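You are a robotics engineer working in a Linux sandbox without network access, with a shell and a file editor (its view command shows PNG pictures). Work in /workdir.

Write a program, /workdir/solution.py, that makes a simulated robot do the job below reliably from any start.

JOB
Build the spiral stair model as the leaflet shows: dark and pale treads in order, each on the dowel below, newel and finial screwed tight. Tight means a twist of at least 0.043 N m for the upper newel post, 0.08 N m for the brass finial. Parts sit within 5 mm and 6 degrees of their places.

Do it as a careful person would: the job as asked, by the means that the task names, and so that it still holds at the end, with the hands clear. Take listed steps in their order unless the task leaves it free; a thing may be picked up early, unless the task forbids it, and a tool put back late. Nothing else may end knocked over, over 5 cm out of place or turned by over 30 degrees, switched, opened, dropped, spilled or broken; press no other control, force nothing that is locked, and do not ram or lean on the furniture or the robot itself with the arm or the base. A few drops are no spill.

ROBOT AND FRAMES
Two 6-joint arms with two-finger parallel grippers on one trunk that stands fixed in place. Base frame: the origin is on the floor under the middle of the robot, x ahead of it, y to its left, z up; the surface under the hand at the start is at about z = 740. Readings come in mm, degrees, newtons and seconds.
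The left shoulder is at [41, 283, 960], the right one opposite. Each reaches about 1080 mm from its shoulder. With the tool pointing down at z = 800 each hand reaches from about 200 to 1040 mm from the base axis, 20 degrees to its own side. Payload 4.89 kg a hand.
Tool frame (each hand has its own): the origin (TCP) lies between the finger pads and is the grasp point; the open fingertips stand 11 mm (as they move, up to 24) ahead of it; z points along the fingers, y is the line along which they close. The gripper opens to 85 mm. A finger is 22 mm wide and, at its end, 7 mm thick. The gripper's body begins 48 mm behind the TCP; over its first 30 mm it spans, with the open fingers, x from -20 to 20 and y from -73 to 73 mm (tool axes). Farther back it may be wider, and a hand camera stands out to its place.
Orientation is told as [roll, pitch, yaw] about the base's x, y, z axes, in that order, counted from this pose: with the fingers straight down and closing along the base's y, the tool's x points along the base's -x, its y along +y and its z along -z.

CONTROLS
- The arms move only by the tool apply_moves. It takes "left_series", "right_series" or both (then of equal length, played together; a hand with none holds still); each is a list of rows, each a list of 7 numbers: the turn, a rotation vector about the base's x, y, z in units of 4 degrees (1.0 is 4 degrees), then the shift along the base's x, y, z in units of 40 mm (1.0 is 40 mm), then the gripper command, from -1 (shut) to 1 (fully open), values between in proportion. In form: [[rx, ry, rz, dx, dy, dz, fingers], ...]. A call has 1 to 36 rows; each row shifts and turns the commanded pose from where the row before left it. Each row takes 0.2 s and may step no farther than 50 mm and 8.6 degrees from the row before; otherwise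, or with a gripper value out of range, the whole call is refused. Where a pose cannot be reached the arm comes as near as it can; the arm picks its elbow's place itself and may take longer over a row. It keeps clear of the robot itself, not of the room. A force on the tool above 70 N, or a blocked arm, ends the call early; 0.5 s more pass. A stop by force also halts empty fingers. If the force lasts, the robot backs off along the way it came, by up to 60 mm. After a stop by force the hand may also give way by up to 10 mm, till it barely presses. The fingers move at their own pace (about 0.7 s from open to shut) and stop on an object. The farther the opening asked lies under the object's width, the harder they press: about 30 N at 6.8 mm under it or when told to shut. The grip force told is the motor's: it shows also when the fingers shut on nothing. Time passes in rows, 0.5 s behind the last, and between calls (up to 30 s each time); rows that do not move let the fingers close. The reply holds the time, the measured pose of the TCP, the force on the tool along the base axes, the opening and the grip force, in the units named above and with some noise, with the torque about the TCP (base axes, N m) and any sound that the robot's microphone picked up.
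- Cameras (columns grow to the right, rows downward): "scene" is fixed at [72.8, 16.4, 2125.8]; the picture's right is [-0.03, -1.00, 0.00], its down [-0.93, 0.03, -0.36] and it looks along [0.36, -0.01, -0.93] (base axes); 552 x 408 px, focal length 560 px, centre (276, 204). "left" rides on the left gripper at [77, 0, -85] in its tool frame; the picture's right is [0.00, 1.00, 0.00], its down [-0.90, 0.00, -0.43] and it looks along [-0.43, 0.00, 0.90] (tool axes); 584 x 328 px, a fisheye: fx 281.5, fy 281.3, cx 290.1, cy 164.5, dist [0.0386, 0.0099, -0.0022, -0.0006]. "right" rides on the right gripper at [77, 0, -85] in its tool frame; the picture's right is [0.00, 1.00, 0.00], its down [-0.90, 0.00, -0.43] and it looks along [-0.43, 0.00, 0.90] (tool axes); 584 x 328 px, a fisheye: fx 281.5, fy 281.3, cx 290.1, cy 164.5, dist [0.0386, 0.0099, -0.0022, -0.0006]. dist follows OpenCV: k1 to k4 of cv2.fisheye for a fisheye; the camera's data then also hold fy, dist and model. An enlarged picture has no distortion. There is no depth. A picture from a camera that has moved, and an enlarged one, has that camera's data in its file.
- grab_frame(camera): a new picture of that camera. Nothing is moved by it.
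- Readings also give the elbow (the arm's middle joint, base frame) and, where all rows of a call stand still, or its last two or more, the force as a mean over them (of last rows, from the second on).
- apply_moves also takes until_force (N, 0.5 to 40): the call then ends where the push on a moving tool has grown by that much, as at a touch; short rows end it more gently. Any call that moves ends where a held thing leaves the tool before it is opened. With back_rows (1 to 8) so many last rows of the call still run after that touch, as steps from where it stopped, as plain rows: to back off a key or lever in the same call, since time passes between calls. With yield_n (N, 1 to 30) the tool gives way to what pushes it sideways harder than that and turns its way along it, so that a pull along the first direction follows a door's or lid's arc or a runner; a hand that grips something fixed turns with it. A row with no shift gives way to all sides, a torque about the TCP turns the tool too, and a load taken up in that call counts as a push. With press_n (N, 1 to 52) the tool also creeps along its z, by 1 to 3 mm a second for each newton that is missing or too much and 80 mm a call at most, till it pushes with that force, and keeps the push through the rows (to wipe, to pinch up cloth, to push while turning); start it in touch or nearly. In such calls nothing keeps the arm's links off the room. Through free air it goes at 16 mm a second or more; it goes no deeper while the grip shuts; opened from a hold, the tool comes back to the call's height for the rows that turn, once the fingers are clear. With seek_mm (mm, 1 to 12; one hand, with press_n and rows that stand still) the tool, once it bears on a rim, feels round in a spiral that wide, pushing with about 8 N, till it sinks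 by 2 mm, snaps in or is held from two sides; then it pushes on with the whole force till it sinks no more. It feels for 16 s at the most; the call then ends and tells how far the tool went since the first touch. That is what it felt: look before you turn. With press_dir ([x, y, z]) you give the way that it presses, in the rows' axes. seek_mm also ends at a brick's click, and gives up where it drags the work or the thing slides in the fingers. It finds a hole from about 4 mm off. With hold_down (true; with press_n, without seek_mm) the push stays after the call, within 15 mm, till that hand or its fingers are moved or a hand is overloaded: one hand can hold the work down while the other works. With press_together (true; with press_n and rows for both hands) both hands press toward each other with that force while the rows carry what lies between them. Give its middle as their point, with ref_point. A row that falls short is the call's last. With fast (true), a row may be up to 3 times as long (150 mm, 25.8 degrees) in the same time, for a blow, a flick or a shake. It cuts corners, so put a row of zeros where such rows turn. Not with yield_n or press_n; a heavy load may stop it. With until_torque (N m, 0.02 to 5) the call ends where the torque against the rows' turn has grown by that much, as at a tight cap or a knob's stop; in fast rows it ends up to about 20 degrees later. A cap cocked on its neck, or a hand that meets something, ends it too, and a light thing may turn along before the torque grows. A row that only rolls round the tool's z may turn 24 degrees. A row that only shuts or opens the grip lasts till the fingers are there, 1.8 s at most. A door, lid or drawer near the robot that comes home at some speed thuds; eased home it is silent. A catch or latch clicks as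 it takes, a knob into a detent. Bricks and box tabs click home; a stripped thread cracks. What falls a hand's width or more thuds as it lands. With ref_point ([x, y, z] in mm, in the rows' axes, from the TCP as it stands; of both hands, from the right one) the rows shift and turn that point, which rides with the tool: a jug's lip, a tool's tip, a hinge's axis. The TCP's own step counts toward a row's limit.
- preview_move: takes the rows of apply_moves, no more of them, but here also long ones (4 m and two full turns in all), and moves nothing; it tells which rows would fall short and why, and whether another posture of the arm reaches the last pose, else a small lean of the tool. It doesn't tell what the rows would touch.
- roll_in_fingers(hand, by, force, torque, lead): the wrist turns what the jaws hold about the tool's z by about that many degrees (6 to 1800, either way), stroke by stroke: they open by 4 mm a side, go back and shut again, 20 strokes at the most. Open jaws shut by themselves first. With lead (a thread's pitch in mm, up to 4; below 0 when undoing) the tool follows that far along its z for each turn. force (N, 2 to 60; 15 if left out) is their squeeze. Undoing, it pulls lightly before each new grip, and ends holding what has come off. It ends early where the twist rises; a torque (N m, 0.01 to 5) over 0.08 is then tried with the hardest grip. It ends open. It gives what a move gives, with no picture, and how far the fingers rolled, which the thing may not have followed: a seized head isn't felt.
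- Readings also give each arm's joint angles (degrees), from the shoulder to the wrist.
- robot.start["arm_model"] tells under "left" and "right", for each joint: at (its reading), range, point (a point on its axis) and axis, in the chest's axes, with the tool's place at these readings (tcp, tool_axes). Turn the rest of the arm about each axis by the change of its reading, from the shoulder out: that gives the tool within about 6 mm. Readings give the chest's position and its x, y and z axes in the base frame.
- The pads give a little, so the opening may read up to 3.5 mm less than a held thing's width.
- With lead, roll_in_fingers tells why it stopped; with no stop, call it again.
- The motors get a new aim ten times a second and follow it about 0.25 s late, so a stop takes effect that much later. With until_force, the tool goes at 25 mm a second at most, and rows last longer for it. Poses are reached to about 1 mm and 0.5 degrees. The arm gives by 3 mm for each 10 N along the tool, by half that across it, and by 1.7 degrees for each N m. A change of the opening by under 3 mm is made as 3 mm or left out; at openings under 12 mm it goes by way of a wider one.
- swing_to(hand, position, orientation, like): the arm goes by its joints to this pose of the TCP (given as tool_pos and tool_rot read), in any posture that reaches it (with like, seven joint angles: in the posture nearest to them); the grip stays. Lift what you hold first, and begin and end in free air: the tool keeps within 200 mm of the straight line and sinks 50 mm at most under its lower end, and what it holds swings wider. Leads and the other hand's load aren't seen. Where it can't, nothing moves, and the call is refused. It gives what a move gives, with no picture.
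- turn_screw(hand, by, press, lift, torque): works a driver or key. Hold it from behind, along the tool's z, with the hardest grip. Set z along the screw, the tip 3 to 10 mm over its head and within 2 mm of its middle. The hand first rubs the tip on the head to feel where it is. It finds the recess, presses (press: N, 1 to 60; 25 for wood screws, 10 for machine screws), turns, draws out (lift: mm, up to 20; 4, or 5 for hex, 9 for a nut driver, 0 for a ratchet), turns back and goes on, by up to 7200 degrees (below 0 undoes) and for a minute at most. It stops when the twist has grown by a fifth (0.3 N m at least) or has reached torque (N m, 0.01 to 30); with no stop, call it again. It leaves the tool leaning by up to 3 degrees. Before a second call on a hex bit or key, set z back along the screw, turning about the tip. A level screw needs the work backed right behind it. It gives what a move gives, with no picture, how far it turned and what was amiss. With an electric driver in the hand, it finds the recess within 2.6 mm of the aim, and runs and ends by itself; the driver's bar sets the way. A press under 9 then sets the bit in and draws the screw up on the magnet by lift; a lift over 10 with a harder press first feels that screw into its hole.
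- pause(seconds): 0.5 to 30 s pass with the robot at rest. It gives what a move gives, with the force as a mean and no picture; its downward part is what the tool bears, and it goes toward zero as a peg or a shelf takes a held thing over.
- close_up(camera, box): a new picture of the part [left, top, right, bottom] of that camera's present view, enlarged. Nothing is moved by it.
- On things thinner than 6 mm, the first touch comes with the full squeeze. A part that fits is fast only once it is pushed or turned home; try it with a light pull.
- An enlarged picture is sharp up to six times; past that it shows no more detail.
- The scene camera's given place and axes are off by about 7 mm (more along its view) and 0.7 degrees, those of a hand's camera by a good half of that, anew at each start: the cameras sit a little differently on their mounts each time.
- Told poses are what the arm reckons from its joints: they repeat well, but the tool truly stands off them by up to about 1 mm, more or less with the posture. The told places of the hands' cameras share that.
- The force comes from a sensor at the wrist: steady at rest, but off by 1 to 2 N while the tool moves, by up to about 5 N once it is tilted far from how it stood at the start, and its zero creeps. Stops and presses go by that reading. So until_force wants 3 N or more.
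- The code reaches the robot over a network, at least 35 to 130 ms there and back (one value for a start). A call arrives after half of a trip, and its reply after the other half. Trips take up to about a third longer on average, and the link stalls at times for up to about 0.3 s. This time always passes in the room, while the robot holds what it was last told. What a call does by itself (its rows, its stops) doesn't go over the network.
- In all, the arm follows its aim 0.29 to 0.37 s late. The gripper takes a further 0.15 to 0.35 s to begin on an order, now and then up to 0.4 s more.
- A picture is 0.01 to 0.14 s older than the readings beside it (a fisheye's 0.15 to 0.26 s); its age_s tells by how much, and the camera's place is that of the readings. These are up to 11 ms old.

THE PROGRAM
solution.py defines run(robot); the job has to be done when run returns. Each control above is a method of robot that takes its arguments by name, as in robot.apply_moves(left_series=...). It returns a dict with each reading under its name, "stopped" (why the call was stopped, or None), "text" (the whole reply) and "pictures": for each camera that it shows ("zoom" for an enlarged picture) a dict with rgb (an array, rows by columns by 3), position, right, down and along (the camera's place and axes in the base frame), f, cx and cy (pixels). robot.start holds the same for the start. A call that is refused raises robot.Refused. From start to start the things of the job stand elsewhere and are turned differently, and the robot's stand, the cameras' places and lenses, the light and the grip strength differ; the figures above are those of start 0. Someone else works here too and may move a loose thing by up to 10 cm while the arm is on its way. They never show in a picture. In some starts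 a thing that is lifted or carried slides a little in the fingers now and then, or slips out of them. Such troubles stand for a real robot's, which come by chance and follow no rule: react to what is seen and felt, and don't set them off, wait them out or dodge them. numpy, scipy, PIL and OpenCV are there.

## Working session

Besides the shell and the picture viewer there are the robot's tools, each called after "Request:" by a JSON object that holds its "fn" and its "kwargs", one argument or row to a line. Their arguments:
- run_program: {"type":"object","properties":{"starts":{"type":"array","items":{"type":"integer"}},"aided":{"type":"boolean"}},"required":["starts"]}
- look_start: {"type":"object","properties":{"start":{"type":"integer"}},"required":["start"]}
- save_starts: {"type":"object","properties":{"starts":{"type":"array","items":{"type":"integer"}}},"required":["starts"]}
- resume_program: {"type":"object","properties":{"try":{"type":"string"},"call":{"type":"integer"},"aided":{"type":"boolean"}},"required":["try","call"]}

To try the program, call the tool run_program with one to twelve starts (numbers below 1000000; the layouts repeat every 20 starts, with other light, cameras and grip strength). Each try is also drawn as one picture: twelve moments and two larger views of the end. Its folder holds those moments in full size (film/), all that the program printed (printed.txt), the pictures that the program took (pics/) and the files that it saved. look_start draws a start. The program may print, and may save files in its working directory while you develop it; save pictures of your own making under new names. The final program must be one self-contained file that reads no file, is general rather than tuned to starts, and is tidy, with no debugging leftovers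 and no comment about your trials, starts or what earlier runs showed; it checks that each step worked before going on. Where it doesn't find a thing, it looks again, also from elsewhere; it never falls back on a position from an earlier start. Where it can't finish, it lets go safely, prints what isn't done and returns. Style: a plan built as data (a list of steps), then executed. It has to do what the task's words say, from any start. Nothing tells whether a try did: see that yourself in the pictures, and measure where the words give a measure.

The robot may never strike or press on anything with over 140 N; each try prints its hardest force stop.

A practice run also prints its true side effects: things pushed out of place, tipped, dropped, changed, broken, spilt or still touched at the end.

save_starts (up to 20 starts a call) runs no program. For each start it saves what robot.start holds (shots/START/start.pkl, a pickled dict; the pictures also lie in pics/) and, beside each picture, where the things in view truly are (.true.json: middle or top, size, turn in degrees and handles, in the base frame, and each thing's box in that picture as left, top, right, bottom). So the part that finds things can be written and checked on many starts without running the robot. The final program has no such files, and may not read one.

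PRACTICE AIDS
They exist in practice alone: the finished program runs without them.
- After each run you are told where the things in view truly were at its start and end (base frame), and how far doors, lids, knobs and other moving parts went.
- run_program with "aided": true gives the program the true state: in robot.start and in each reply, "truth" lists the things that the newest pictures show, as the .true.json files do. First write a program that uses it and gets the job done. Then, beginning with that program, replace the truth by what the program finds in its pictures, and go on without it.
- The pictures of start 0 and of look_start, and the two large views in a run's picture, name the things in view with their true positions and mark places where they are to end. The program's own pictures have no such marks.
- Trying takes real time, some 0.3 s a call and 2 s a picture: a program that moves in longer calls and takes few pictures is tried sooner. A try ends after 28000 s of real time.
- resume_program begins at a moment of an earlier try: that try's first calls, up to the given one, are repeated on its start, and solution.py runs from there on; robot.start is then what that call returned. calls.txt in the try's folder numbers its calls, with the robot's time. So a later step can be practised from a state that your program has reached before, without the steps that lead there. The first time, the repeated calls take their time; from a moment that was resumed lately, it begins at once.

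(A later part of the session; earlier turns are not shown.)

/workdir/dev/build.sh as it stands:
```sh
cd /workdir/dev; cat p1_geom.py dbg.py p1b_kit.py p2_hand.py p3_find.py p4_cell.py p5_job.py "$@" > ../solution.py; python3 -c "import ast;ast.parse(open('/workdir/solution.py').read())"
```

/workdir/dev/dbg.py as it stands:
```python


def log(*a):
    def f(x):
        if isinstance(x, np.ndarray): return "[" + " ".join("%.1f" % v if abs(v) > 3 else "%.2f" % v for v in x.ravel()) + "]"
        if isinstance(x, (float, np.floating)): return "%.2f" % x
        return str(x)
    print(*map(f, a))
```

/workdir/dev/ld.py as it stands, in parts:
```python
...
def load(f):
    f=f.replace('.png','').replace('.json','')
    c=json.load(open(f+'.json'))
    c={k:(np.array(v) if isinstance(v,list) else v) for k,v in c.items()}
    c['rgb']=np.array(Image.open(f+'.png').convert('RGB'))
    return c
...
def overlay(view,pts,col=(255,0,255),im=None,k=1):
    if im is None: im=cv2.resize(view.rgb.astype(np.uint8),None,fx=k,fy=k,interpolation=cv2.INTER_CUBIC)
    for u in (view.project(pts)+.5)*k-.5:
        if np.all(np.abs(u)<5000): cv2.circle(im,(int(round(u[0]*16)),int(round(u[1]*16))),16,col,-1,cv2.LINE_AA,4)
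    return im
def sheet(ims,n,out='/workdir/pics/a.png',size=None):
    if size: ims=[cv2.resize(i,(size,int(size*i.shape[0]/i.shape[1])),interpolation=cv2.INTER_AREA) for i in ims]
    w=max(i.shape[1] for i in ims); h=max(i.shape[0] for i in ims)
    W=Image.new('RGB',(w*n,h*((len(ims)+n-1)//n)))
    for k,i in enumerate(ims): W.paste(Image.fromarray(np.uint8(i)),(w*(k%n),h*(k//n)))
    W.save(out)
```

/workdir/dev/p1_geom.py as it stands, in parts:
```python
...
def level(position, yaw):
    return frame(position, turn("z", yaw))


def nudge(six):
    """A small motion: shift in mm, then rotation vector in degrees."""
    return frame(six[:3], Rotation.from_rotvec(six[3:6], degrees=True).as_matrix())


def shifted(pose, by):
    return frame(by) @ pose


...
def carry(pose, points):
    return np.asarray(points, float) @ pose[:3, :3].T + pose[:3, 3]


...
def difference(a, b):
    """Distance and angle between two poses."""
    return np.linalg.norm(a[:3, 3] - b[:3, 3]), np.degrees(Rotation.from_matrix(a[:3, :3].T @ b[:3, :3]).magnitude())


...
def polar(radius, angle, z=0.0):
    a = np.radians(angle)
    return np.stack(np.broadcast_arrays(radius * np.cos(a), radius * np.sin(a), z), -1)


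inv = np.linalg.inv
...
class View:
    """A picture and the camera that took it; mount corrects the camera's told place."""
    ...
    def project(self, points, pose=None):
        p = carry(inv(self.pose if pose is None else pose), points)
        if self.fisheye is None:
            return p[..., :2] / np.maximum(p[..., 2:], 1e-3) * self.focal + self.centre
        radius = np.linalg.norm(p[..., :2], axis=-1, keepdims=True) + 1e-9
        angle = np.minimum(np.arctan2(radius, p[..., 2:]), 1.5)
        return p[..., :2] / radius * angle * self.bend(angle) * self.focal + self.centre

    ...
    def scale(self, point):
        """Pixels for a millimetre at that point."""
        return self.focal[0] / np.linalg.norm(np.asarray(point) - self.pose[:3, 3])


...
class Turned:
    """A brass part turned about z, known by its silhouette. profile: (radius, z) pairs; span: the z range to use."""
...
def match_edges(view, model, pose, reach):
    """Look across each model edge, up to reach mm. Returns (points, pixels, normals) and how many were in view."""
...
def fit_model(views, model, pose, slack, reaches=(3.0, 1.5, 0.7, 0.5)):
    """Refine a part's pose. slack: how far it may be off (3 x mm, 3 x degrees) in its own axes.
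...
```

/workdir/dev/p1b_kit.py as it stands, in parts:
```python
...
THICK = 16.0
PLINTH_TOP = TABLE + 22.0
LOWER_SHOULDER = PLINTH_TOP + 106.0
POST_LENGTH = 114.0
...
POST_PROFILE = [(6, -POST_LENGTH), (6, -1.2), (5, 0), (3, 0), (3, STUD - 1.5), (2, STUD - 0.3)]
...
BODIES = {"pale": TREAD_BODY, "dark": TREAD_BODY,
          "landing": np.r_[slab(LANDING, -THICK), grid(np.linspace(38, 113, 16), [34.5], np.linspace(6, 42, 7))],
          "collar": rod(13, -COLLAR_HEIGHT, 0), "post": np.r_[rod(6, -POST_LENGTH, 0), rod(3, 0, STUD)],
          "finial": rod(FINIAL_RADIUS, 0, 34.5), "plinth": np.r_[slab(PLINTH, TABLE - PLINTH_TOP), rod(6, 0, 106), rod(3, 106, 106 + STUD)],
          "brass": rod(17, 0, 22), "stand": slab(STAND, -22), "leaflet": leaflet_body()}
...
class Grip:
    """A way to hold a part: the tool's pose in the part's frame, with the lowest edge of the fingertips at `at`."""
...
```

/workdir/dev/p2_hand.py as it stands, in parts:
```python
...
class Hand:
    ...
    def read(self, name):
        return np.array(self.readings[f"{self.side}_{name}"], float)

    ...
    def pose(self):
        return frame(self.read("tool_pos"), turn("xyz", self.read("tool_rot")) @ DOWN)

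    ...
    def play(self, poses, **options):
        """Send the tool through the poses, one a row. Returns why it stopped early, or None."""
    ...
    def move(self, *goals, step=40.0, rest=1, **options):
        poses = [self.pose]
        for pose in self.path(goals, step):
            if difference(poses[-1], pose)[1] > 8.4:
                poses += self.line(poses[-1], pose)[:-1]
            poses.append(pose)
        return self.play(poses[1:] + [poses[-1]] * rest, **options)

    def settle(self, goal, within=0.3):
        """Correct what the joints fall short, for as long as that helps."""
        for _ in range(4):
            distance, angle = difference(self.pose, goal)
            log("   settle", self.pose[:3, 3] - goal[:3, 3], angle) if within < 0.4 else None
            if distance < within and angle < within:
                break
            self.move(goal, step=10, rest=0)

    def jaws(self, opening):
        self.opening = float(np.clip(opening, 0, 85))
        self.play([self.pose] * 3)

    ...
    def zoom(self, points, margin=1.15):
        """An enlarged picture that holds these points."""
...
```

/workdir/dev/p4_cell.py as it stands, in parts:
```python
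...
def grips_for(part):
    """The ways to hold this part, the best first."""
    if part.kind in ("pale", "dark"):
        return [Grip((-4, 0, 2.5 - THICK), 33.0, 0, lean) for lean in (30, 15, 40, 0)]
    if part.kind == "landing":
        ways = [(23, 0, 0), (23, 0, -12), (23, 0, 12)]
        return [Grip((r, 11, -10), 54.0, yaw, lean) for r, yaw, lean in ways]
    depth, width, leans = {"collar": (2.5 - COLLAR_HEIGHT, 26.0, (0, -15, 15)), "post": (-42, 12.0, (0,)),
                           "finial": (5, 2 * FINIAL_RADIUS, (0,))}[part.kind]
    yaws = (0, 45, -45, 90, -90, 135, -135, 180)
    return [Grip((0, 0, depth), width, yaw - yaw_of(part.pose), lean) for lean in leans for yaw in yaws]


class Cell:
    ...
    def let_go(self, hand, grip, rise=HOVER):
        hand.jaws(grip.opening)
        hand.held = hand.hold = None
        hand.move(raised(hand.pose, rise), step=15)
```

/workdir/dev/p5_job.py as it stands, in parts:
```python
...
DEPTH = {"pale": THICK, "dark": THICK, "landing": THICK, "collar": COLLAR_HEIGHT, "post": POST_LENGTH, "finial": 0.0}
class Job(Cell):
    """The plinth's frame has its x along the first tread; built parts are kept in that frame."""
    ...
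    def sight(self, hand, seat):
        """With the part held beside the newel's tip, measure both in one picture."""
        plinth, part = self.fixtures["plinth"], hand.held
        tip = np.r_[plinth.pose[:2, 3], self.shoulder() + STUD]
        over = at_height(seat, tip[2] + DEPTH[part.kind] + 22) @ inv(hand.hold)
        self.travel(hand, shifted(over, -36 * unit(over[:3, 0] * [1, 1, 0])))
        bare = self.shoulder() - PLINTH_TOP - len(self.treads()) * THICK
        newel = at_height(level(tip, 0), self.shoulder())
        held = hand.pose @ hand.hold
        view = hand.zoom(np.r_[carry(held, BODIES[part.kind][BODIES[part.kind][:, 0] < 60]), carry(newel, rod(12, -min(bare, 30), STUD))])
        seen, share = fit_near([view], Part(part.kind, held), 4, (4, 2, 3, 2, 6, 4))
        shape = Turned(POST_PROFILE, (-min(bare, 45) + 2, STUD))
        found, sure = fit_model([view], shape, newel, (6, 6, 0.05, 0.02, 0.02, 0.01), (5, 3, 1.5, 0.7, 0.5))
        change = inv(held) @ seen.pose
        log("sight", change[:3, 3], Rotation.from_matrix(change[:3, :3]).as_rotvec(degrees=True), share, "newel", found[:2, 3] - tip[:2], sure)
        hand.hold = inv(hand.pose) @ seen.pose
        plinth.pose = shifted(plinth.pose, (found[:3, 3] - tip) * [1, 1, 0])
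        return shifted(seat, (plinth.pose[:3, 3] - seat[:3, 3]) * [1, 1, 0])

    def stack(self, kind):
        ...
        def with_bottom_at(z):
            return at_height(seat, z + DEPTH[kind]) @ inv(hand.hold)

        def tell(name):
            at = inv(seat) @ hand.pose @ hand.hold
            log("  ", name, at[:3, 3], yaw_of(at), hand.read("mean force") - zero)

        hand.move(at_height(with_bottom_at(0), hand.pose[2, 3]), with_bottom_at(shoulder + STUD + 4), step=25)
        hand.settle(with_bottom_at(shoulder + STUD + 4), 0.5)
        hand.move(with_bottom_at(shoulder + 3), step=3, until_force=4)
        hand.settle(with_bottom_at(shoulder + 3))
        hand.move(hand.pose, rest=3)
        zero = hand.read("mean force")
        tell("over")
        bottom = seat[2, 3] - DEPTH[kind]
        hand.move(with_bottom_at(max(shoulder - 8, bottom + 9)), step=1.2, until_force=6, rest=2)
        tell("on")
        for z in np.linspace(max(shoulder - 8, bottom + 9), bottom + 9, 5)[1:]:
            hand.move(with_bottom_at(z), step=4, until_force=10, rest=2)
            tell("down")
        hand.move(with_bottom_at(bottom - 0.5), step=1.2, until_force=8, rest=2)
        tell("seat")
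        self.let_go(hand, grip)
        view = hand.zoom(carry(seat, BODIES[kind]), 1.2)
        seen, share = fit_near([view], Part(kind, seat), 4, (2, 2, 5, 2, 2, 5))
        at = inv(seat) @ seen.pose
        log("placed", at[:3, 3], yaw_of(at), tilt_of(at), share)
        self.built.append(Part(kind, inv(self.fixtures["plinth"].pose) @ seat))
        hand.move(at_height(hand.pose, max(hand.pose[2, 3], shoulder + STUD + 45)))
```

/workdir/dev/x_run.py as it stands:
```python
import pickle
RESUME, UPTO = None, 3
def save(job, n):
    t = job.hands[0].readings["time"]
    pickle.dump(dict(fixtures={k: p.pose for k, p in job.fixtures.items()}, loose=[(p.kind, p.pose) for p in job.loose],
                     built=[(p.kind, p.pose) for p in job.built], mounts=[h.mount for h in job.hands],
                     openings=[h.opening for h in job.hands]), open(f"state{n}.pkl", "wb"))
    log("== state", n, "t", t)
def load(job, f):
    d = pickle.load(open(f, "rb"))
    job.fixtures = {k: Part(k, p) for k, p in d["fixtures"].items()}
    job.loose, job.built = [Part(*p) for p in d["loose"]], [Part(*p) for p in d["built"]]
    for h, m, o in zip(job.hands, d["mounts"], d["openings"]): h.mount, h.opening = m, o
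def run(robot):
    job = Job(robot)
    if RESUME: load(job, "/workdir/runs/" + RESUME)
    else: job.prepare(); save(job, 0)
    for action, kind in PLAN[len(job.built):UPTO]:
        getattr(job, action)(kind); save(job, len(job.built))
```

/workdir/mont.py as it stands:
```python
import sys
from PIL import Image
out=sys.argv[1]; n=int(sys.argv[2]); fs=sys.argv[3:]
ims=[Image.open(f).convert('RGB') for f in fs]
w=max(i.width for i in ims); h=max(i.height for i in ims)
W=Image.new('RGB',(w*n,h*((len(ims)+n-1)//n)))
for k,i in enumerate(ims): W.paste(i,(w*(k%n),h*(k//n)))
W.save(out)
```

Request:
{"fn": "run_program", "kwargs": {
  "starts": [0]
}}

```text
start 0: the program crashed; ended at 272 s after 122 calls; force stops 0; side effects: none; picture: runs/011_start0/film.png
truly, at the start (base frame, mm): stair model plinth middle [652.0, 4.0, 810.0], turned -88.0 degrees; dark stair tread middle [584.0, 314.0, 751.0], turned 118.0 degrees; pale stair tread middle [476.0, -60.0, 751.0], turned 68.0 degrees; pale stair tread middle [702.0, -232.0, 751.0], turned 172.0 degrees; pale stair tread middle [427.0, 89.0, 751.0], turned 103.0 degrees; dark stair tread middle [607.0, -360.0, 751.0], turned -90.0 degrees; pale stair tread middle [699.0, 358.0, 751.0], turned 130.0 degrees; pale stair tread middle [726.0, -328.0, 751.0], turned 38.0 degrees; pale stair tread middle [918.0, -62.0, 751.0], turned -115.0 degrees; dark stair tread middle [597.0, -227.0, 751.0], turned -101.0 degrees; pale stair tread middle [880.0, -247.0, 751.0], turned 132.0 degrees; pale stair tread middle [558.0, 168.0, 751.0], turned 21.0 degrees; pale stair tread middle [426.0, -213.0, 751.0], turned -42.0 degrees; stair landing middle [815.0, 114.0, 769.0], turned -91.0 degrees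; brass collar middle [710.0, -143.0, 746.0], turned -166.0 degrees; upper newel post middle [820.0, -150.0, 807.0], turned -90.0 degrees
truly, at the end (base frame, mm): stair model plinth middle [652.0, 4.0, 810.0], turned -88.0 degrees; dark stair tread middle [584.0, 314.0, 751.0], turned 118.0 degrees; pale stair tread middle [416.0, -45.0, 751.0], turned 72.0 degrees; pale stair tread middle [702.0, -232.0, 751.0], turned 172.0 degrees; pale stair tread middle [427.0, 89.0, 751.0], turned 103.0 degrees; dark stair tread middle [607.0, -360.0, 751.0], turned -90.0 degrees; pale stair tread middle [699.0, 358.0, 751.0], turned 130.0 degrees; pale stair tread middle [726.0, -328.0, 751.0], turned 38.0 degrees; pale stair tread middle [918.0, -62.0, 751.0], turned -115.0 degrees; dark stair tread middle [614.0, 3.0, 775.0], turned -179.0 degrees; pale stair tread middle [880.0, -247.0, 751.0], turned 132.0 degrees; pale stair tread middle [618.0, -13.0, 792.0], turned -154.0 degrees; pale stair tread middle [426.0, -213.0, 751.0], turned -42.0 degrees; stair landing middle [815.0, 114.0, 769.0], turned -91.0 degrees; brass collar middle [710.0, -143.0, 746.0], turned -166.0 degrees; upper newel post middle [820.0, -150.0, 807.0], turned -90.0 degrees
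]
stopped right stopped in row 6 (right hand): the force on the tool changed by as much as was asked; the  [644.7 2.70 878.7] [1.00 -1.20 -1.40]
   down [0.39 -0.18 87.2] -0.27 [-3.1 -0.16 0.93]
stopped right stopped in row 3 (right hand): the force on the tool changed by as much as was asked; the  [644.7 2.70 876.8] [0.20 -1.80 -3.8]
   down [0.41 -0.18 85.3] -0.17 [-3.1 -0.16 0.93]
stopped right stopped in row 4 (right hand): the force on the tool changed by as much as was asked; the  [644.7 2.40 875.5] [-1.00 -1.70 -3.2]
   down [0.42 0.09 84.0] -0.12 [-3.1 -0.16 0.93]
stopped right stopped in row 4 (right hand): the force on the tool changed by as much as was asked; the  [644.7 2.60 876.0] [-0.40 -2.30 -0.30]
   down [0.37 -0.11 84.5] -0.12 [-3.1 -0.16 0.93]
   seat [-0.04 0.14 0.18] -0.16 [-1.17 -1.30 4.7]
placed [-0.65 -0.35 0.23] -0.20 1.32 0.75
== state 1 t 193.70
inspect pale [-0.68 0.41 -0.25] 0.04 1.00
grip left (-4, 0, 30) 32.90 [-0.30 -0.80 -0.30]
sight [0.34 -0.88 0.20] [-1.84 0.31 -0.84] 0.87 newel [0.12 1.82] 0.33
   settle [0.37 -0.49 0.23] 0.33
   settle [0.47 0.61 0.03] 0.43
   settle [-0.63 -0.69 -0.17] 0.34
   settle [0.37 0.31 -0.37] 0.43
   over [0.19 -1.01 94.0] 0.00 [0.00 0.00 0.00]
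   on [-0.16 -0.40 82.9] -0.40 [-0.16 3.4 1.41]
   down [-0.10 -0.59 63.6] 0.25 [-0.72 3.6 2.49]
   down [0.21 -0.23 45.6] -0.10 [-1.24 6.7 2.21]
   down [-0.24 -0.44 27.9] 0.05 [-1.05 6.7 2.45]
   down [-0.02 -0.18 9.0] 0.10 [-1.72 6.5 3.2]
stopped left stopped in row 10 (left hand): the force on the tool changed by as much as was asked; the  [644.9 0.70 809.3] [0.30 1.90 1.80]
   seat [0.03 -0.08 3.2] 0.05 [-1.73 7.3 10.8]
placed [-0.24 0.25 4.2] 0.46 5.38 0.84
== state 2 t 257.50
inspect pale [-4.5 5.4 0.09] -1.19 0.15
Traceback (most recent call last):
  File "solution.py", line 1060, in run
    getattr(job, action)(kind); save(job, len(job.built))
    ~~~~~~~~~~~~~~~~~~~~^^^^^^
  File "solution.py", line 1007, in stack
    self.pick(hand, part, grip)
    ~~~~~~~~~^^^^^^^^^^^^^^^^^^
  File "solution.py", line 900, in pick
    self.inspect(hand, part)
    ~~~~~~~~~~~~^^^^^^^^^^^^
  File "solution.py", line 887, in inspect
    raise Trouble(f"the {part.kind} part is not where it was")
<run_path>.Trouble: the pale part is not where it was
```

```bash
cd /workdir; cut -c1-200 runs/011_start0/printed.txt | sed -n 13,32p; python3 mont.py pics/b.png 4 $(ls runs/011_start0/pics/*zoom.png | tail -7)
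```

```text
plinth [650.8 2.96 761.6] -178.28 0.74 [0.28 0.25 0.46 0.27]
== state 0 t 114.30
inspect dark [0.57 0.41 0.32] 0.14 0.92
grip right (-4, 0, 30) 32.90 [-1.30 1.10 0.40]
sight [1.47 0.07 -1.42] [-0.87 -2.15 0.54] 0.75 newel [0.34 -0.36] 0.27
   settle [-0.21 0.63 -0.67] 0.35
   settle [-0.01 0.63 0.43] 0.52
   settle [-0.01 -0.17 0.03] 0.37
   settle [-0.01 -0.27 -0.17] 0.24
   over [0.20 -0.09 109.2] 0.23 [0.00 0.00 0.00]
   on [0.60 -0.60 98.7] -0.22 [-3.1 -0.16 0.93]
stopped right stopped in row 6 (right hand): the force on the tool changed by as much as was asked; the  [644.7 2.70 878.7] [1.00 -1.20 -1.40]
   down [0.39 -0.18 87.2] -0.27 [-3.1 -0.16 0.93]
stopped right stopped in row 3 (right hand): the force on the tool changed by as much as was asked; the  [644.7 2.70 876.8] [0.20 -1.80 -3.8]
   down [0.41 -0.18 85.3] -0.17 [-3.1 -0.16 0.93]
stopped right stopped in row 4 (right hand): the force on the tool changed by as much as was asked; the  [644.7 2.40 875.5] [-1.00 -1.70 -3.2]
   down [0.42 0.09 84.0] -0.12 [-3.1 -0.16 0.93]
stopped right stopped in row 4 (right hand): the force on the tool changed by as much as was asked; the  [644.7 2.60 876.0] [-0.40 -2.30 -0.30]
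   down [0.37 -0.11 84.5] -0.12 [-3.1 -0.16 0.93]
   seat [-0.04 0.14 0.18] -0.16 [-1.17 -1.30 4.7]
```

View /workdir/pics/b.png

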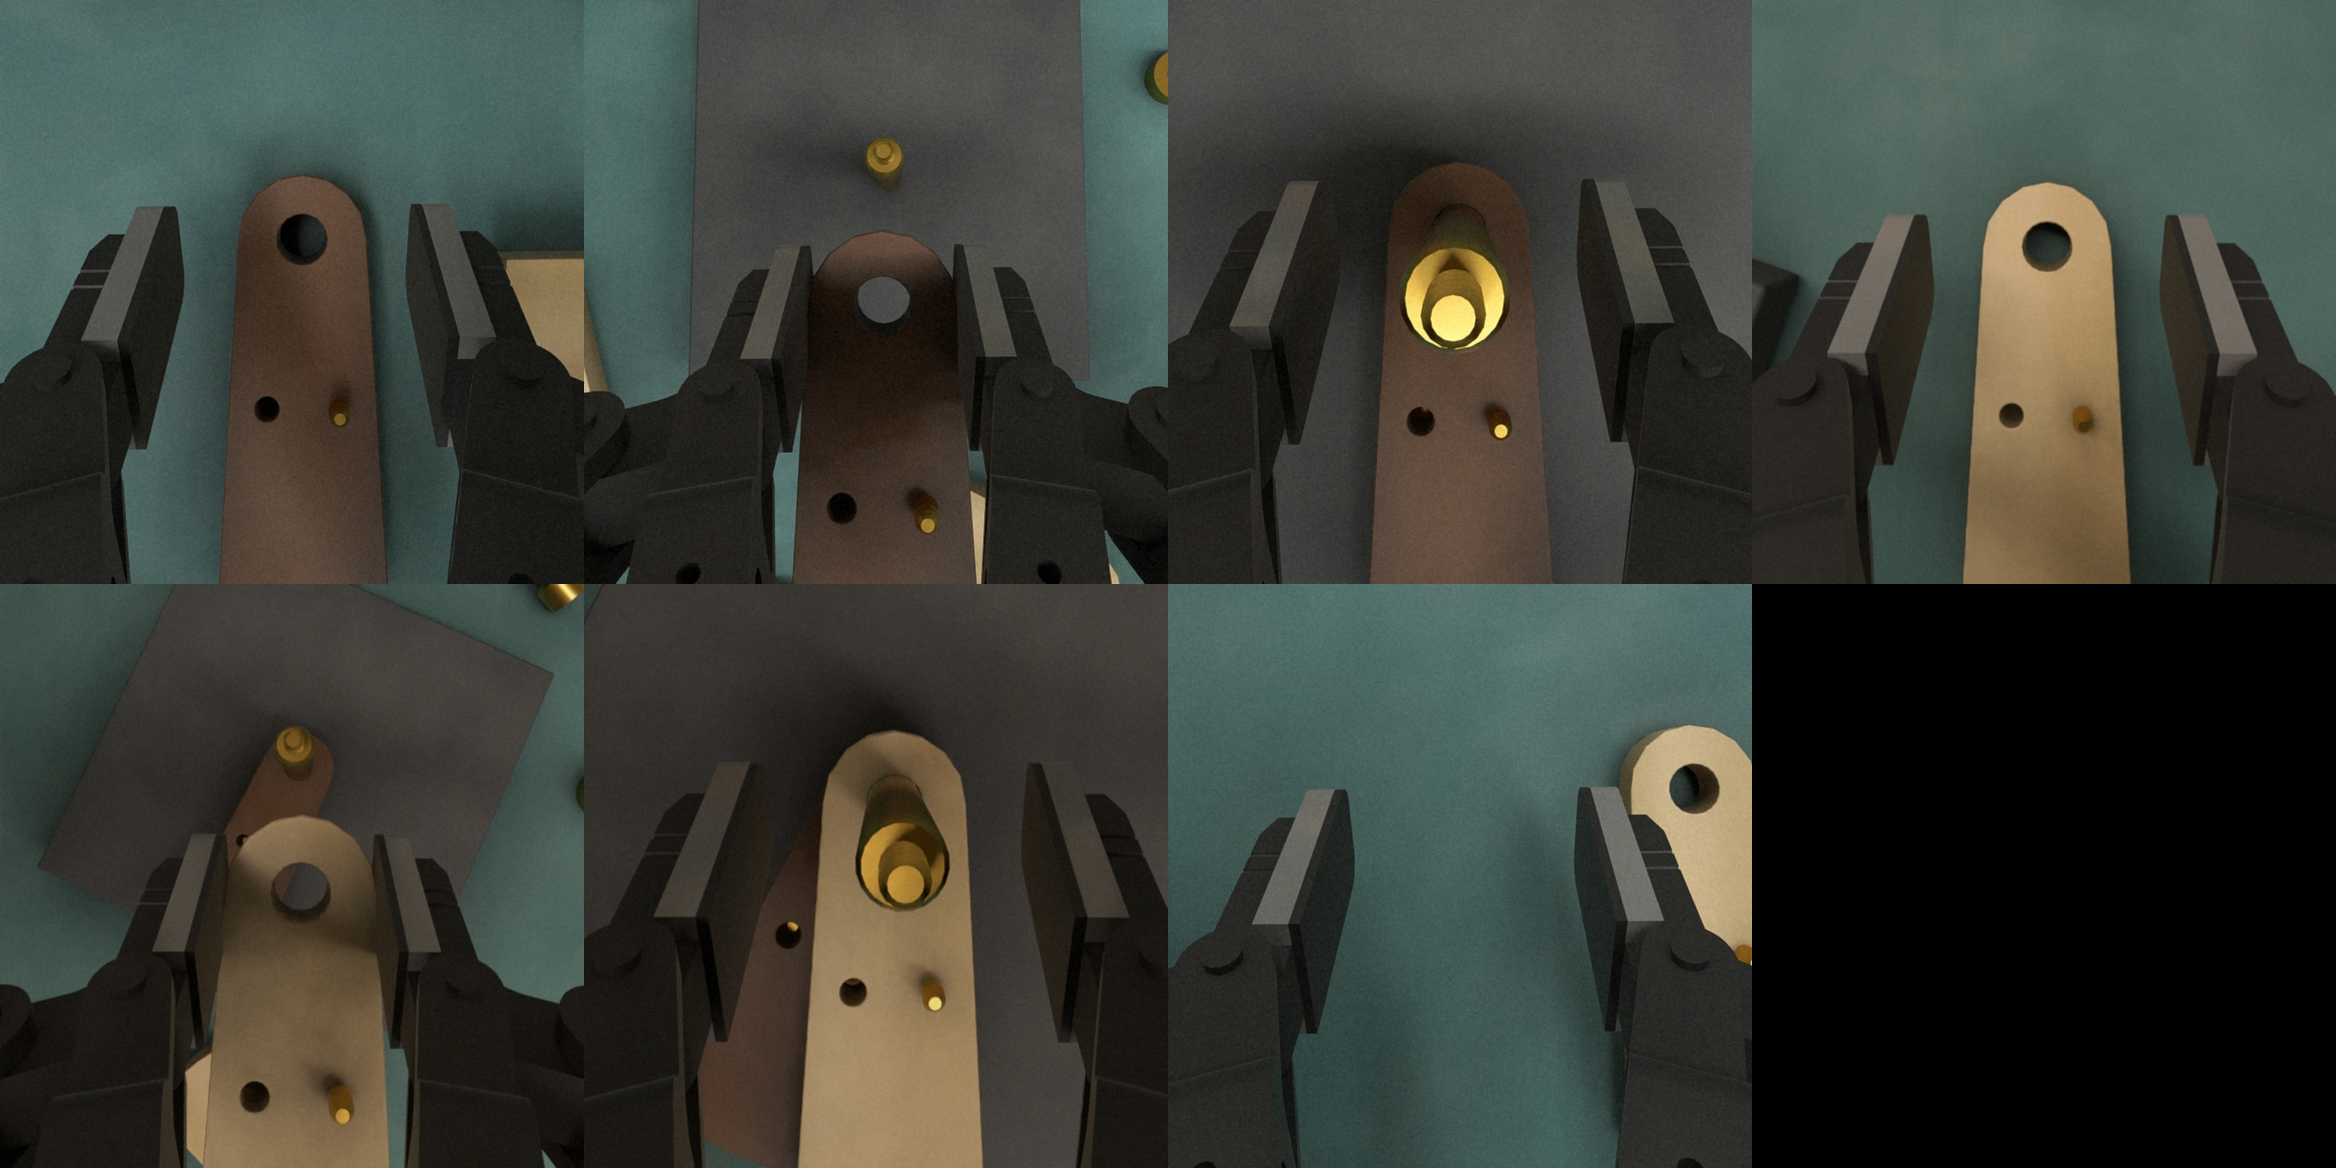

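```bash
cd /workdir/dev; grep -n " 114\.[0-9] s" ../runs/011_start0/calls.txt
python3 - <<'E'
s=open('p4_cell.py').read()
s=s.replace('''Grip((-4, 0, 2.5 - THICK), 33.0, 0, lean) for lean in (30, 15, 40, 0)''','''Grip((-9, 0, 3 - THICK), 32.5, 0, lean) for lean in (32, 15, 42, 0)''')
open('p4_cell.py','w').write(s)
s=open('p2_hand.py').read()
a=s.index('    def settle');b=s.index('    def jaws')
s=s[:a]+'''    def settle(self, goal, within=0.4):
        """Take out what the joints fall short."""
        for _ in range(3):
            log("   settle", self.pose[:3, 3] - goal[:3, 3], difference(self.pose, goal)[1]) if within < 0.45 else None
            if max(difference(self.pose, goal)) < within:
                break
            spin = Rotation.from_matrix(self.pose[:3, :3].T @ goal[:3, :3]).as_rotvec(degrees=True)
            self.move(self.pose @ nudge(0.6 * np.r_[(inv(self.pose) @ goal)[:3, 3], spin]), step=10, rest=0)

    def feel(self):
        """The force on the tool at rest."""
        self.play([self.pose] * 3)
        return self.read("mean force")

'''+s[b:]
open('p2_hand.py','w').write(s)
s=open('p5_job.py').read()
s=s.replace("[BODIES[part.kind][:, 0] < 60]","[BODIES[part.kind][:, 0] < 75]")
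s=s.replace("(4, 2, 3, 2, 6, 4))","(1.5, 1, 0.7, 0.15, 1.0, 3))")
a=s.index('        hand.move(hand.pose, rest=3)');b=s.index('        self.let_go(hand, grip)')
s=s[:a]+'''        zero = hand.feel()
        tell("over")
        bottom = seat[2, 3] - DEPTH[kind]
        side = np.zeros(3)
        for z in np.r_[np.arange(shoulder - 6, bottom + 10, -12), bottom + 9, bottom + 5, bottom + 2, bottom, bottom - 1.5]:
            hand.move(shifted(hand.pose, side + [0, 0, with_bottom_at(z)[2, 3] - hand.pose[2, 3]]), step=3, rest=2, until_force=25)
            side = np.clip((hand.read("mean force") - zero) * [0.1, 0.1, 0], -0.5, 0.5)
            tell("down")
'''+s[b:]
open('p5_job.py','w').write(s)
E
sed -i 's/^RESUME.*/RESUME, UPTO = "011_start0\/state0.pkl", 2/' x_run.py; sh build.sh x_run.py
```

```text
49:49 114.3 s apply_moves
50:50 114.4 s close_up
```

Request:
{"fn": "resume_program", "kwargs": {
  "try": "011_start0",
  "call": 50
}}

```text
start 0: the program crashed; ended at 114 s after 0 calls; force stops 0; side effects: none; picture: runs/012_start0/film.png
truly, at the start (base frame, mm): stair model plinth middle [652.0, 4.0, 810.0], turned -88.0 degrees; dark stair tread middle [584.0, 314.0, 751.0], turned 118.0 degrees; pale stair tread middle [476.0, -60.0, 751.0], turned 68.0 degrees; pale stair tread middle [702.0, -232.0, 751.0], turned 172.0 degrees; pale stair tread middle [427.0, 89.0, 751.0], turned 103.0 degrees; dark stair tread middle [607.0, -360.0, 751.0], turned -90.0 degrees; pale stair tread middle [699.0, 358.0, 751.0], turned 130.0 degrees; pale stair tread middle [726.0, -328.0, 751.0], turned 38.0 degrees; pale stair tread middle [918.0, -62.0, 751.0], turned -115.0 degrees; dark stair tread middle [597.0, -227.0, 751.0], turned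 -101.0 degrees; pale stair tread middle [880.0, -247.0, 751.0], turned 132.0 degrees; pale stair tread middle [558.0, 168.0, 751.0], turned 21.0 degrees; pale stair tread middle [426.0, -213.0, 751.0], turned -42.0 degrees; stair landing middle [815.0, 114.0, 769.0], turned -91.0 degrees; brass collar middle [710.0, -143.0, 746.0], turned -166.0 degrees; upper newel post middle [820.0, -150.0, 807.0], turned -90.0 degrees
truly, at the end (base frame, mm): stair model plinth middle [652.0, 4.0, 810.0], turned -88.0 degrees; dark stair tread middle [584.0, 314.0, 751.0], turned 118.0 degrees; pale stair tread middle [476.0, -60.0, 751.0], turned 68.0 degrees; pale stair tread middle [702.0, -232.0, 751.0], turned 172.0 degrees; pale stair tread middle [427.0, 89.0, 751.0], turned 103.0 degrees; dark stair tread middle [607.0, -360.0, 751.0], turned -90.0 degrees; pale stair tread middle [699.0, 358.0, 751.0], turned 130.0 degrees; pale stair tread middle [726.0, -328.0, 751.0], turned 38.0 degrees; pale stair tread middle [918.0, -62.0, 751.0], turned -115.0 degrees; dark stair tread middle [597.0, -227.0, 751.0], turned -101.0 degrees; pale stair tread middle [880.0, -247.0, 751.0], turned 132.0 degrees; pale stair tread middle [558.0, 168.0, 751.0], turned 21.0 degrees; pale stair tread middle [426.0, -213.0, 751.0], turned -42.0 degrees; stair landing middle [815.0, 114.0, 769.0], turned -91.0 degrees; brass collar middle [710.0, -143.0, 746.0], turned -166.0 degrees; upper newel post middle [820.0, -150.0, 807.0], turned -90.0 degrees
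Traceback (most recent call last):
  File "solution.py", line 1058, in run
    job = Job(robot)
  File "solution.py", line 799, in __init__
    self.hands = [Hand(robot, side, readings) for side in ("left", "right")]
                  ~~~~^^^^^^^^^^^^^^^^^^^^^^^
  File "solution.py", line 478, in __init__
    self.lens = View(robot.start["pictures"][side])
                     ~~~~~~~~~~~~~~~~~~~~~~~^^^^^^
KeyError: 'left'
```

Request:
{"fn": "resume_program", "kwargs": {
  "try": "011_start0",
  "call": 49
}}

```text
start 0: the program crashed; ended at 114 s after 0 calls; force stops 0; side effects: none; picture: runs/013_start0/film.png
truly, at the start (base frame, mm): stair model plinth middle [652.0, 4.0, 810.0], turned -88.0 degrees; dark stair tread middle [584.0, 314.0, 751.0], turned 118.0 degrees; pale stair tread middle [476.0, -60.0, 751.0], turned 68.0 degrees; pale stair tread middle [702.0, -232.0, 751.0], turned 172.0 degrees; pale stair tread middle [427.0, 89.0, 751.0], turned 103.0 degrees; dark stair tread middle [607.0, -360.0, 751.0], turned -90.0 degrees; pale stair tread middle [699.0, 358.0, 751.0], turned 130.0 degrees; pale stair tread middle [726.0, -328.0, 751.0], turned 38.0 degrees; pale stair tread middle [918.0, -62.0, 751.0], turned -115.0 degrees; dark stair tread middle [597.0, -227.0, 751.0], turned -101.0 degrees; pale stair tread middle [880.0, -247.0, 751.0], turned 132.0 degrees; pale stair tread middle [558.0, 168.0, 751.0], turned 21.0 degrees; pale stair tread middle [426.0, -213.0, 751.0], turned -42.0 degrees; stair landing middle [815.0, 114.0, 769.0], turned -91.0 degrees; brass collar middle [710.0, -143.0, 746.0], turned -166.0 degrees; upper newel post middle [820.0, -150.0, 807.0], turned -90.0 degrees
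truly, at the end (base frame, mm): stair model plinth middle [652.0, 4.0, 810.0], turned -88.0 degrees; dark stair tread middle [584.0, 314.0, 751.0], turned 118.0 degrees; pale stair tread middle [476.0, -60.0, 751.0], turned 68.0 degrees; pale stair tread middle [702.0, -232.0, 751.0], turned 172.0 degrees; pale stair tread middle [427.0, 89.0, 751.0], turned 103.0 degrees; dark stair tread middle [607.0, -360.0, 751.0], turned -90.0 degrees; pale stair tread middle [699.0, 358.0, 751.0], turned 130.0 degrees; pale stair tread middle [726.0, -328.0, 751.0], turned 38.0 degrees; pale stair tread middle [918.0, -62.0, 751.0], turned -115.0 degrees; dark stair tread middle [597.0, -227.0, 751.0], turned -101.0 degrees; pale stair tread middle [880.0, -247.0, 751.0], turned 132.0 degrees; pale stair tread middle [558.0, 168.0, 751.0], turned 21.0 degrees; pale stair tread middle [426.0, -213.0, 751.0], turned -42.0 degrees; stair landing middle [815.0, 114.0, 769.0], turned -91.0 degrees; brass collar middle [710.0, -143.0, 746.0], turned -166.0 degrees; upper newel post middle [820.0, -150.0, 807.0], turned -90.0 degrees
Traceback (most recent call last):
  File "solution.py", line 1058, in run
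    job = Job(robot)
  File "solution.py", line 799, in __init__
    self.hands = [Hand(robot, side, readings) for side in ("left", "right")]
                  ~~~~^^^^^^^^^^^^^^^^^^^^^^^
  File "solution.py", line 478, in __init__
    self.lens = View(robot.start["pictures"][side])
                     ~~~~~~~~~~~~~~~~~~~~~~~^^^^^^
KeyError: 'left'
```

```bash
cd /workdir/dev; python3 - <<'E'
s=open('x_run.py').read()
s=s.replace('''def run(robot):
    job = Job(robot)
''','''class Counted:
    def __init__(s, r): s.r, s.n, s.start = r, 0, dict(r.start)
    def __getattr__(s, k):
        f = getattr(s.r, k)
        if k == "Refused": return f
        def g(**a):
            s.n += 1
            o = f(**a)
            if "time" in o and k not in ("close_up", "grab_frame"): s.last = s.n
            return o
        return g
def begin(robot):
    robot = Counted(robot)
    if "left" not in robot.start["pictures"] or "right" not in robot.start["pictures"]:
        robot.start["pictures"] = {c: robot.grab_frame(camera=c)["pictures"][c] for c in ("left", "right")}
    return Job(robot)
def run(robot):
    job = begin(robot)
''').replace('''log("== state", n, "t", t)''','''log("== state", n, "t", t, "call", job.hands[0].robot.last)''')
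open('x_run.py','w').write(s)
E
sh build.sh x_run.py
```

```text
(no output)
```

Request:
{"fn": "resume_program", "kwargs": {
  "try": "011_start0",
  "call": 49
}}

```text
start 0: the program ran to its end; ended at 262 s after 77 calls; force stops 0; side effects: none; picture: runs/014_start0/film.png
truly, at the start (base frame, mm): stair model plinth middle [652.0, 4.0, 810.0], turned -88.0 degrees; dark stair tread middle [584.0, 314.0, 751.0], turned 118.0 degrees; pale stair tread middle [476.0, -60.0, 751.0], turned 68.0 degrees; pale stair tread middle [702.0, -232.0, 751.0], turned 172.0 degrees; pale stair tread middle [427.0, 89.0, 751.0], turned 103.0 degrees; dark stair tread middle [607.0, -360.0, 751.0], turned -90.0 degrees; pale stair tread middle [699.0, 358.0, 751.0], turned 130.0 degrees; pale stair tread middle [726.0, -328.0, 751.0], turned 38.0 degrees; pale stair tread middle [918.0, -62.0, 751.0], turned -115.0 degrees; dark stair tread middle [597.0, -227.0, 751.0], turned -101.0 degrees; pale stair tread middle [880.0, -247.0, 751.0], turned 132.0 degrees; pale stair tread middle [558.0, 168.0, 751.0], turned 21.0 degrees; pale stair tread middle [426.0, -213.0, 751.0], turned -42.0 degrees; stair landing middle [815.0, 114.0, 769.0], turned -91.0 degrees; brass collar middle [710.0, -143.0, 746.0], turned -166.0 degrees; upper newel post middle [820.0, -150.0, 807.0], turned -90.0 degrees
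truly, at the end (base frame, mm): stair model plinth middle [652.0, 4.0, 810.0], turned -88.0 degrees; dark stair tread middle [584.0, 314.0, 751.0], turned 118.0 degrees; pale stair tread middle [476.0, -60.0, 751.0], turned 68.0 degrees; pale stair tread middle [702.0, -232.0, 751.0], turned 172.0 degrees; pale stair tread middle [427.0, 89.0, 751.0], turned 103.0 degrees; dark stair tread middle [607.0, -360.0, 751.0], turned -90.0 degrees; pale stair tread middle [699.0, 358.0, 751.0], turned 130.0 degrees; pale stair tread middle [726.0, -328.0, 751.0], turned 38.0 degrees; pale stair tread middle [918.0, -62.0, 751.0], turned -115.0 degrees; dark stair tread middle [614.0, 3.0, 775.0], turned -178.0 degrees; pale stair tread middle [880.0, -247.0, 751.0], turned 132.0 degrees; pale stair tread middle [618.0, -13.0, 791.0], turned -154.0 degrees; pale stair tread middle [426.0, -213.0, 751.0], turned -42.0 degrees; stair landing middle [815.0, 114.0, 769.0], turned -91.0 degrees; brass collar middle [710.0, -143.0, 746.0], turned -166.0 degrees; upper newel post middle [820.0, -150.0, 807.0], turned -90.0 degrees
inspect dark [0.57 0.62 0.29] 0.16 0.90
grip right (-9, 0, 32) 32.60 [-2.10 1.30 0.80]
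sight [1.53 -0.18 0.13] [-0.01 -0.57 0.51] 0.72 newel [-0.46 0.08] 0.28
   settle [-0.31 -0.22 0.55] 0.32
   settle [-0.31 -0.42 -0.65] 0.32
   settle [-0.31 -0.42 0.35] 0.60
   over [0.23 -1.05 109.7] 0.23 [0.00 0.00 0.00]
   down [-0.45 -0.10 100.4] 0.23 [0.60 -0.62 -0.11]
   down [-0.57 -0.16 88.0] 0.23 [0.25 -0.15 -0.13]
   down [-0.56 -0.11 76.1] 0.28 [0.44 -2.51 -0.25]
   down [-0.42 0.00 65.1] 0.23 [2.34 -0.50 1.11]
   down [-0.44 -0.06 53.2] 0.23 [1.95 -0.29 0.97]
   down [-0.35 0.17 40.6] 0.23 [2.43 -0.10 0.38]
   down [-0.74 0.22 28.0] 0.23 [0.07 -0.25 -0.26]
   down [-0.56 0.35 16.4] 0.23 [0.02 0.01 0.08]
   down [-0.69 0.28 8.5] 0.23 [2.54 -0.05 0.54]
   down [-0.68 0.09 5.2] 0.23 [0.24 0.11 -0.40]
   down [-0.73 0.28 2.47] 0.29 [0.57 0.20 1.34]
   down [-0.66 0.26 1.57] 0.24 [0.20 -0.48 5.0]
   down [-0.68 0.14 1.48] 0.29 [-0.65 -1.33 10.5]
placed [-0.98 0.00 1.20] 0.25 2.61 0.75
== state 1 t 185.60 call 38
inspect pale [-0.68 0.47 -0.33] 0.03 1.00
grip left (-9, 0, 32) 32.60 [-0.70 -0.50 0.30]
sight [0.32 -0.94 0.46] [-0.03 0.37 -0.72] 0.82 newel [0.34 1.46] 0.30
   settle [-0.36 -0.18 -0.75] 0.37
   settle [-0.26 -0.08 -0.75] 0.16
   settle [-0.06 0.12 0.05] 0.16
   over [-0.01 -0.41 93.5] 0.02 [0.00 0.00 0.00]
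   down [-0.30 -0.11 84.1] 0.02 [0.90 -0.32 0.45]
   down [-0.46 0.10 73.0] 0.02 [1.46 -0.61 0.26]
   down [-0.37 -0.12 59.8] 0.02 [0.36 -0.39 0.14]
   down [-0.37 0.13 49.1] 0.02 [0.61 -0.21 0.85]
   down [-0.15 0.18 36.5] 0.02 [1.30 -0.40 0.14]
   down [-0.50 0.17 24.8] 0.02 [0.32 -0.13 0.12]
   down [-0.30 0.00 12.5] 0.06 [3.1 0.02 0.51]
   down [-0.23 0.09 8.5] 0.02 [0.91 -0.81 0.65]
   down [-0.32 -0.08 5.4] 0.02 [0.85 0.00 0.32]
   down [-0.39 0.52 3.1] 0.06 [1.29 0.61 2.81]
   down [-0.44 0.64 2.98] 0.02 [0.46 1.64 8.8]
   down [-0.55 0.74 2.88] 0.06 [-0.35 0.81 16.4]
placed [-0.64 0.68 3.3] 0.27 4.32 0.84
== state 2 t 262.20 call 77
```

```bash
cd /workdir; cut -c1-150 runs/014_start0/printed.txt | head -24; head -3 runs/014_start0/calls.txt
```

```text
inspect dark [0.57 0.62 0.29] 0.16 0.90
grip right (-9, 0, 32) 32.60 [-2.10 1.30 0.80]
sight [1.53 -0.18 0.13] [-0.01 -0.57 0.51] 0.72 newel [-0.46 0.08] 0.28
   settle [-0.31 -0.22 0.55] 0.32
   settle [-0.31 -0.42 -0.65] 0.32
   settle [-0.31 -0.42 0.35] 0.60
   over [0.23 -1.05 109.7] 0.23 [0.00 0.00 0.00]
   down [-0.45 -0.10 100.4] 0.23 [0.60 -0.62 -0.11]
   down [-0.57 -0.16 88.0] 0.23 [0.25 -0.15 -0.13]
   down [-0.56 -0.11 76.1] 0.28 [0.44 -2.51 -0.25]
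   down [-0.42 0.00 65.1] 0.23 [2.34 -0.50 1.11]
   down [-0.44 -0.06 53.2] 0.23 [1.95 -0.29 0.97]
   down [-0.35 0.17 40.6] 0.23 [2.43 -0.10 0.38]
   down [-0.74 0.22 28.0] 0.23 [0.07 -0.25 -0.26]
   down [-0.56 0.35 16.4] 0.23 [0.02 0.01 0.08]
   down [-0.69 0.28 8.5] 0.23 [2.54 -0.05 0.54]
   down [-0.68 0.09 5.2] 0.23 [0.24 0.11 -0.40]
   down [-0.73 0.28 2.47] 0.29 [0.57 0.20 1.34]
   down [-0.66 0.26 1.57] 0.24 [0.20 -0.48 5.0]
   down [-0.68 0.14 1.48] 0.29 [-0.65 -1.33 10.5]
placed [-0.98 0.00 1.20] 0.25 2.61 0.75
== state 1 t 185.60 call 38
inspect pale [-0.68 0.47 -0.33] 0.03 1.00
grip left (-9, 0, 32) 32.60 [-0.70 -0.50 0.30]
1 1.3 s apply_moves
2 2.9 s apply_moves
3 4.2 s apply_moves
```

```bash
cd /workdir/dev; sed -i 's/^PLINTH_TOP = TABLE + 22.0/PLINTH_TOP = TABLE + 24.0/; s/^LOWER_SHOULDER = PLINTH_TOP + 106.0/LOWER_SHOULDER = PLINTH_TOP + 104.0/; s/rod(6, 0, 106), rod(3, 106, 106 + STUD)/rod(6, 0, 104), rod(3, 104, 104 + STUD)/' p1b_kit.py
cat > ctx.py <<'E'
from ld import *
exec(''.join(open('/workdir/dev/'+f).read() for f in ('p1_geom.py','dbg.py','p1b_kit.py','p2_hand.py','p3_find.py','p4_cell.py','p5_job.py')))
def crop(v,im,pt,mm,k,out=500):
    u=(v.project(np.array(pt,float))+.5)*k; h=mm*v.scale(pt)*k
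    M=np.array([[out/2/h,0,out/2-u[0]*out/2/h],[0,out/2/h,out/2-u[1]*out/2/h]])
    return cv2.warpAffine(im,M,(out,out),flags=cv2.INTER_LINEAR)
E
cat > t1.py <<'E'
from ctx import *
st=pickle.load(open('../runs/011_start0/state0.pkl','rb'))
fs=sorted(glob.glob('../runs/014_start0/pics/*zoom.png')); ims=[]
for f,h,xy in ((fs[1],1,(650.6,3.0)),(fs[2],1,(650.6,3.0)),(fs[4],0,(651,4.5)),(fs[5],0,(651,4.5))):
    v=View(load(f),st['mounts'][h]); p=level([*xy,868],0)
    sh=Turned(POST_PROFILE,(-43,13))
    q,s=fit_model([v],sh,p,(6,6,.05,.02,.02,.01),(3,1.5,.7,.5)); print(q[:3,3],s,v.pose[:3,3])
    m,n=match_edges(v,sh,q,.7); print(len(m[0]),n)
    k=4 if f in (fs[1],fs[4]) else 2
    im=overlay(v,carry(q,m[0]),k=k); im=overlay(v,carry(q,np.r_[polar(5.2,np.arange(0,360,20),0),polar(2.2,np.arange(0,360,30),13)]),(0,255,255),im,k)
    ims.append(crop(v,im,q[:3,3],16,k))
sheet(ims,4)
E
python3 t1.py
```

```text
[650.47189135   3.30356255 867.99878695] 0.25 [ 632.39863207   -3.3138338  1045.40697637]
35 35
[651.77143132   2.09124932 867.99897344] 0.7763157894736842 [ 6.68075291e+02 -4.06433902e-01  9.45536730e+02]
70 78
[650.73466706   4.52575571 868.00067027] 0.26666666666666666 [ 634.78513902   -5.13736014 1042.27230008]
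35 36
[651.33039906   4.18250201 868.03471426] 0.8674698795180723 [669.97794747  12.16344878 955.76566653]
84 84
```

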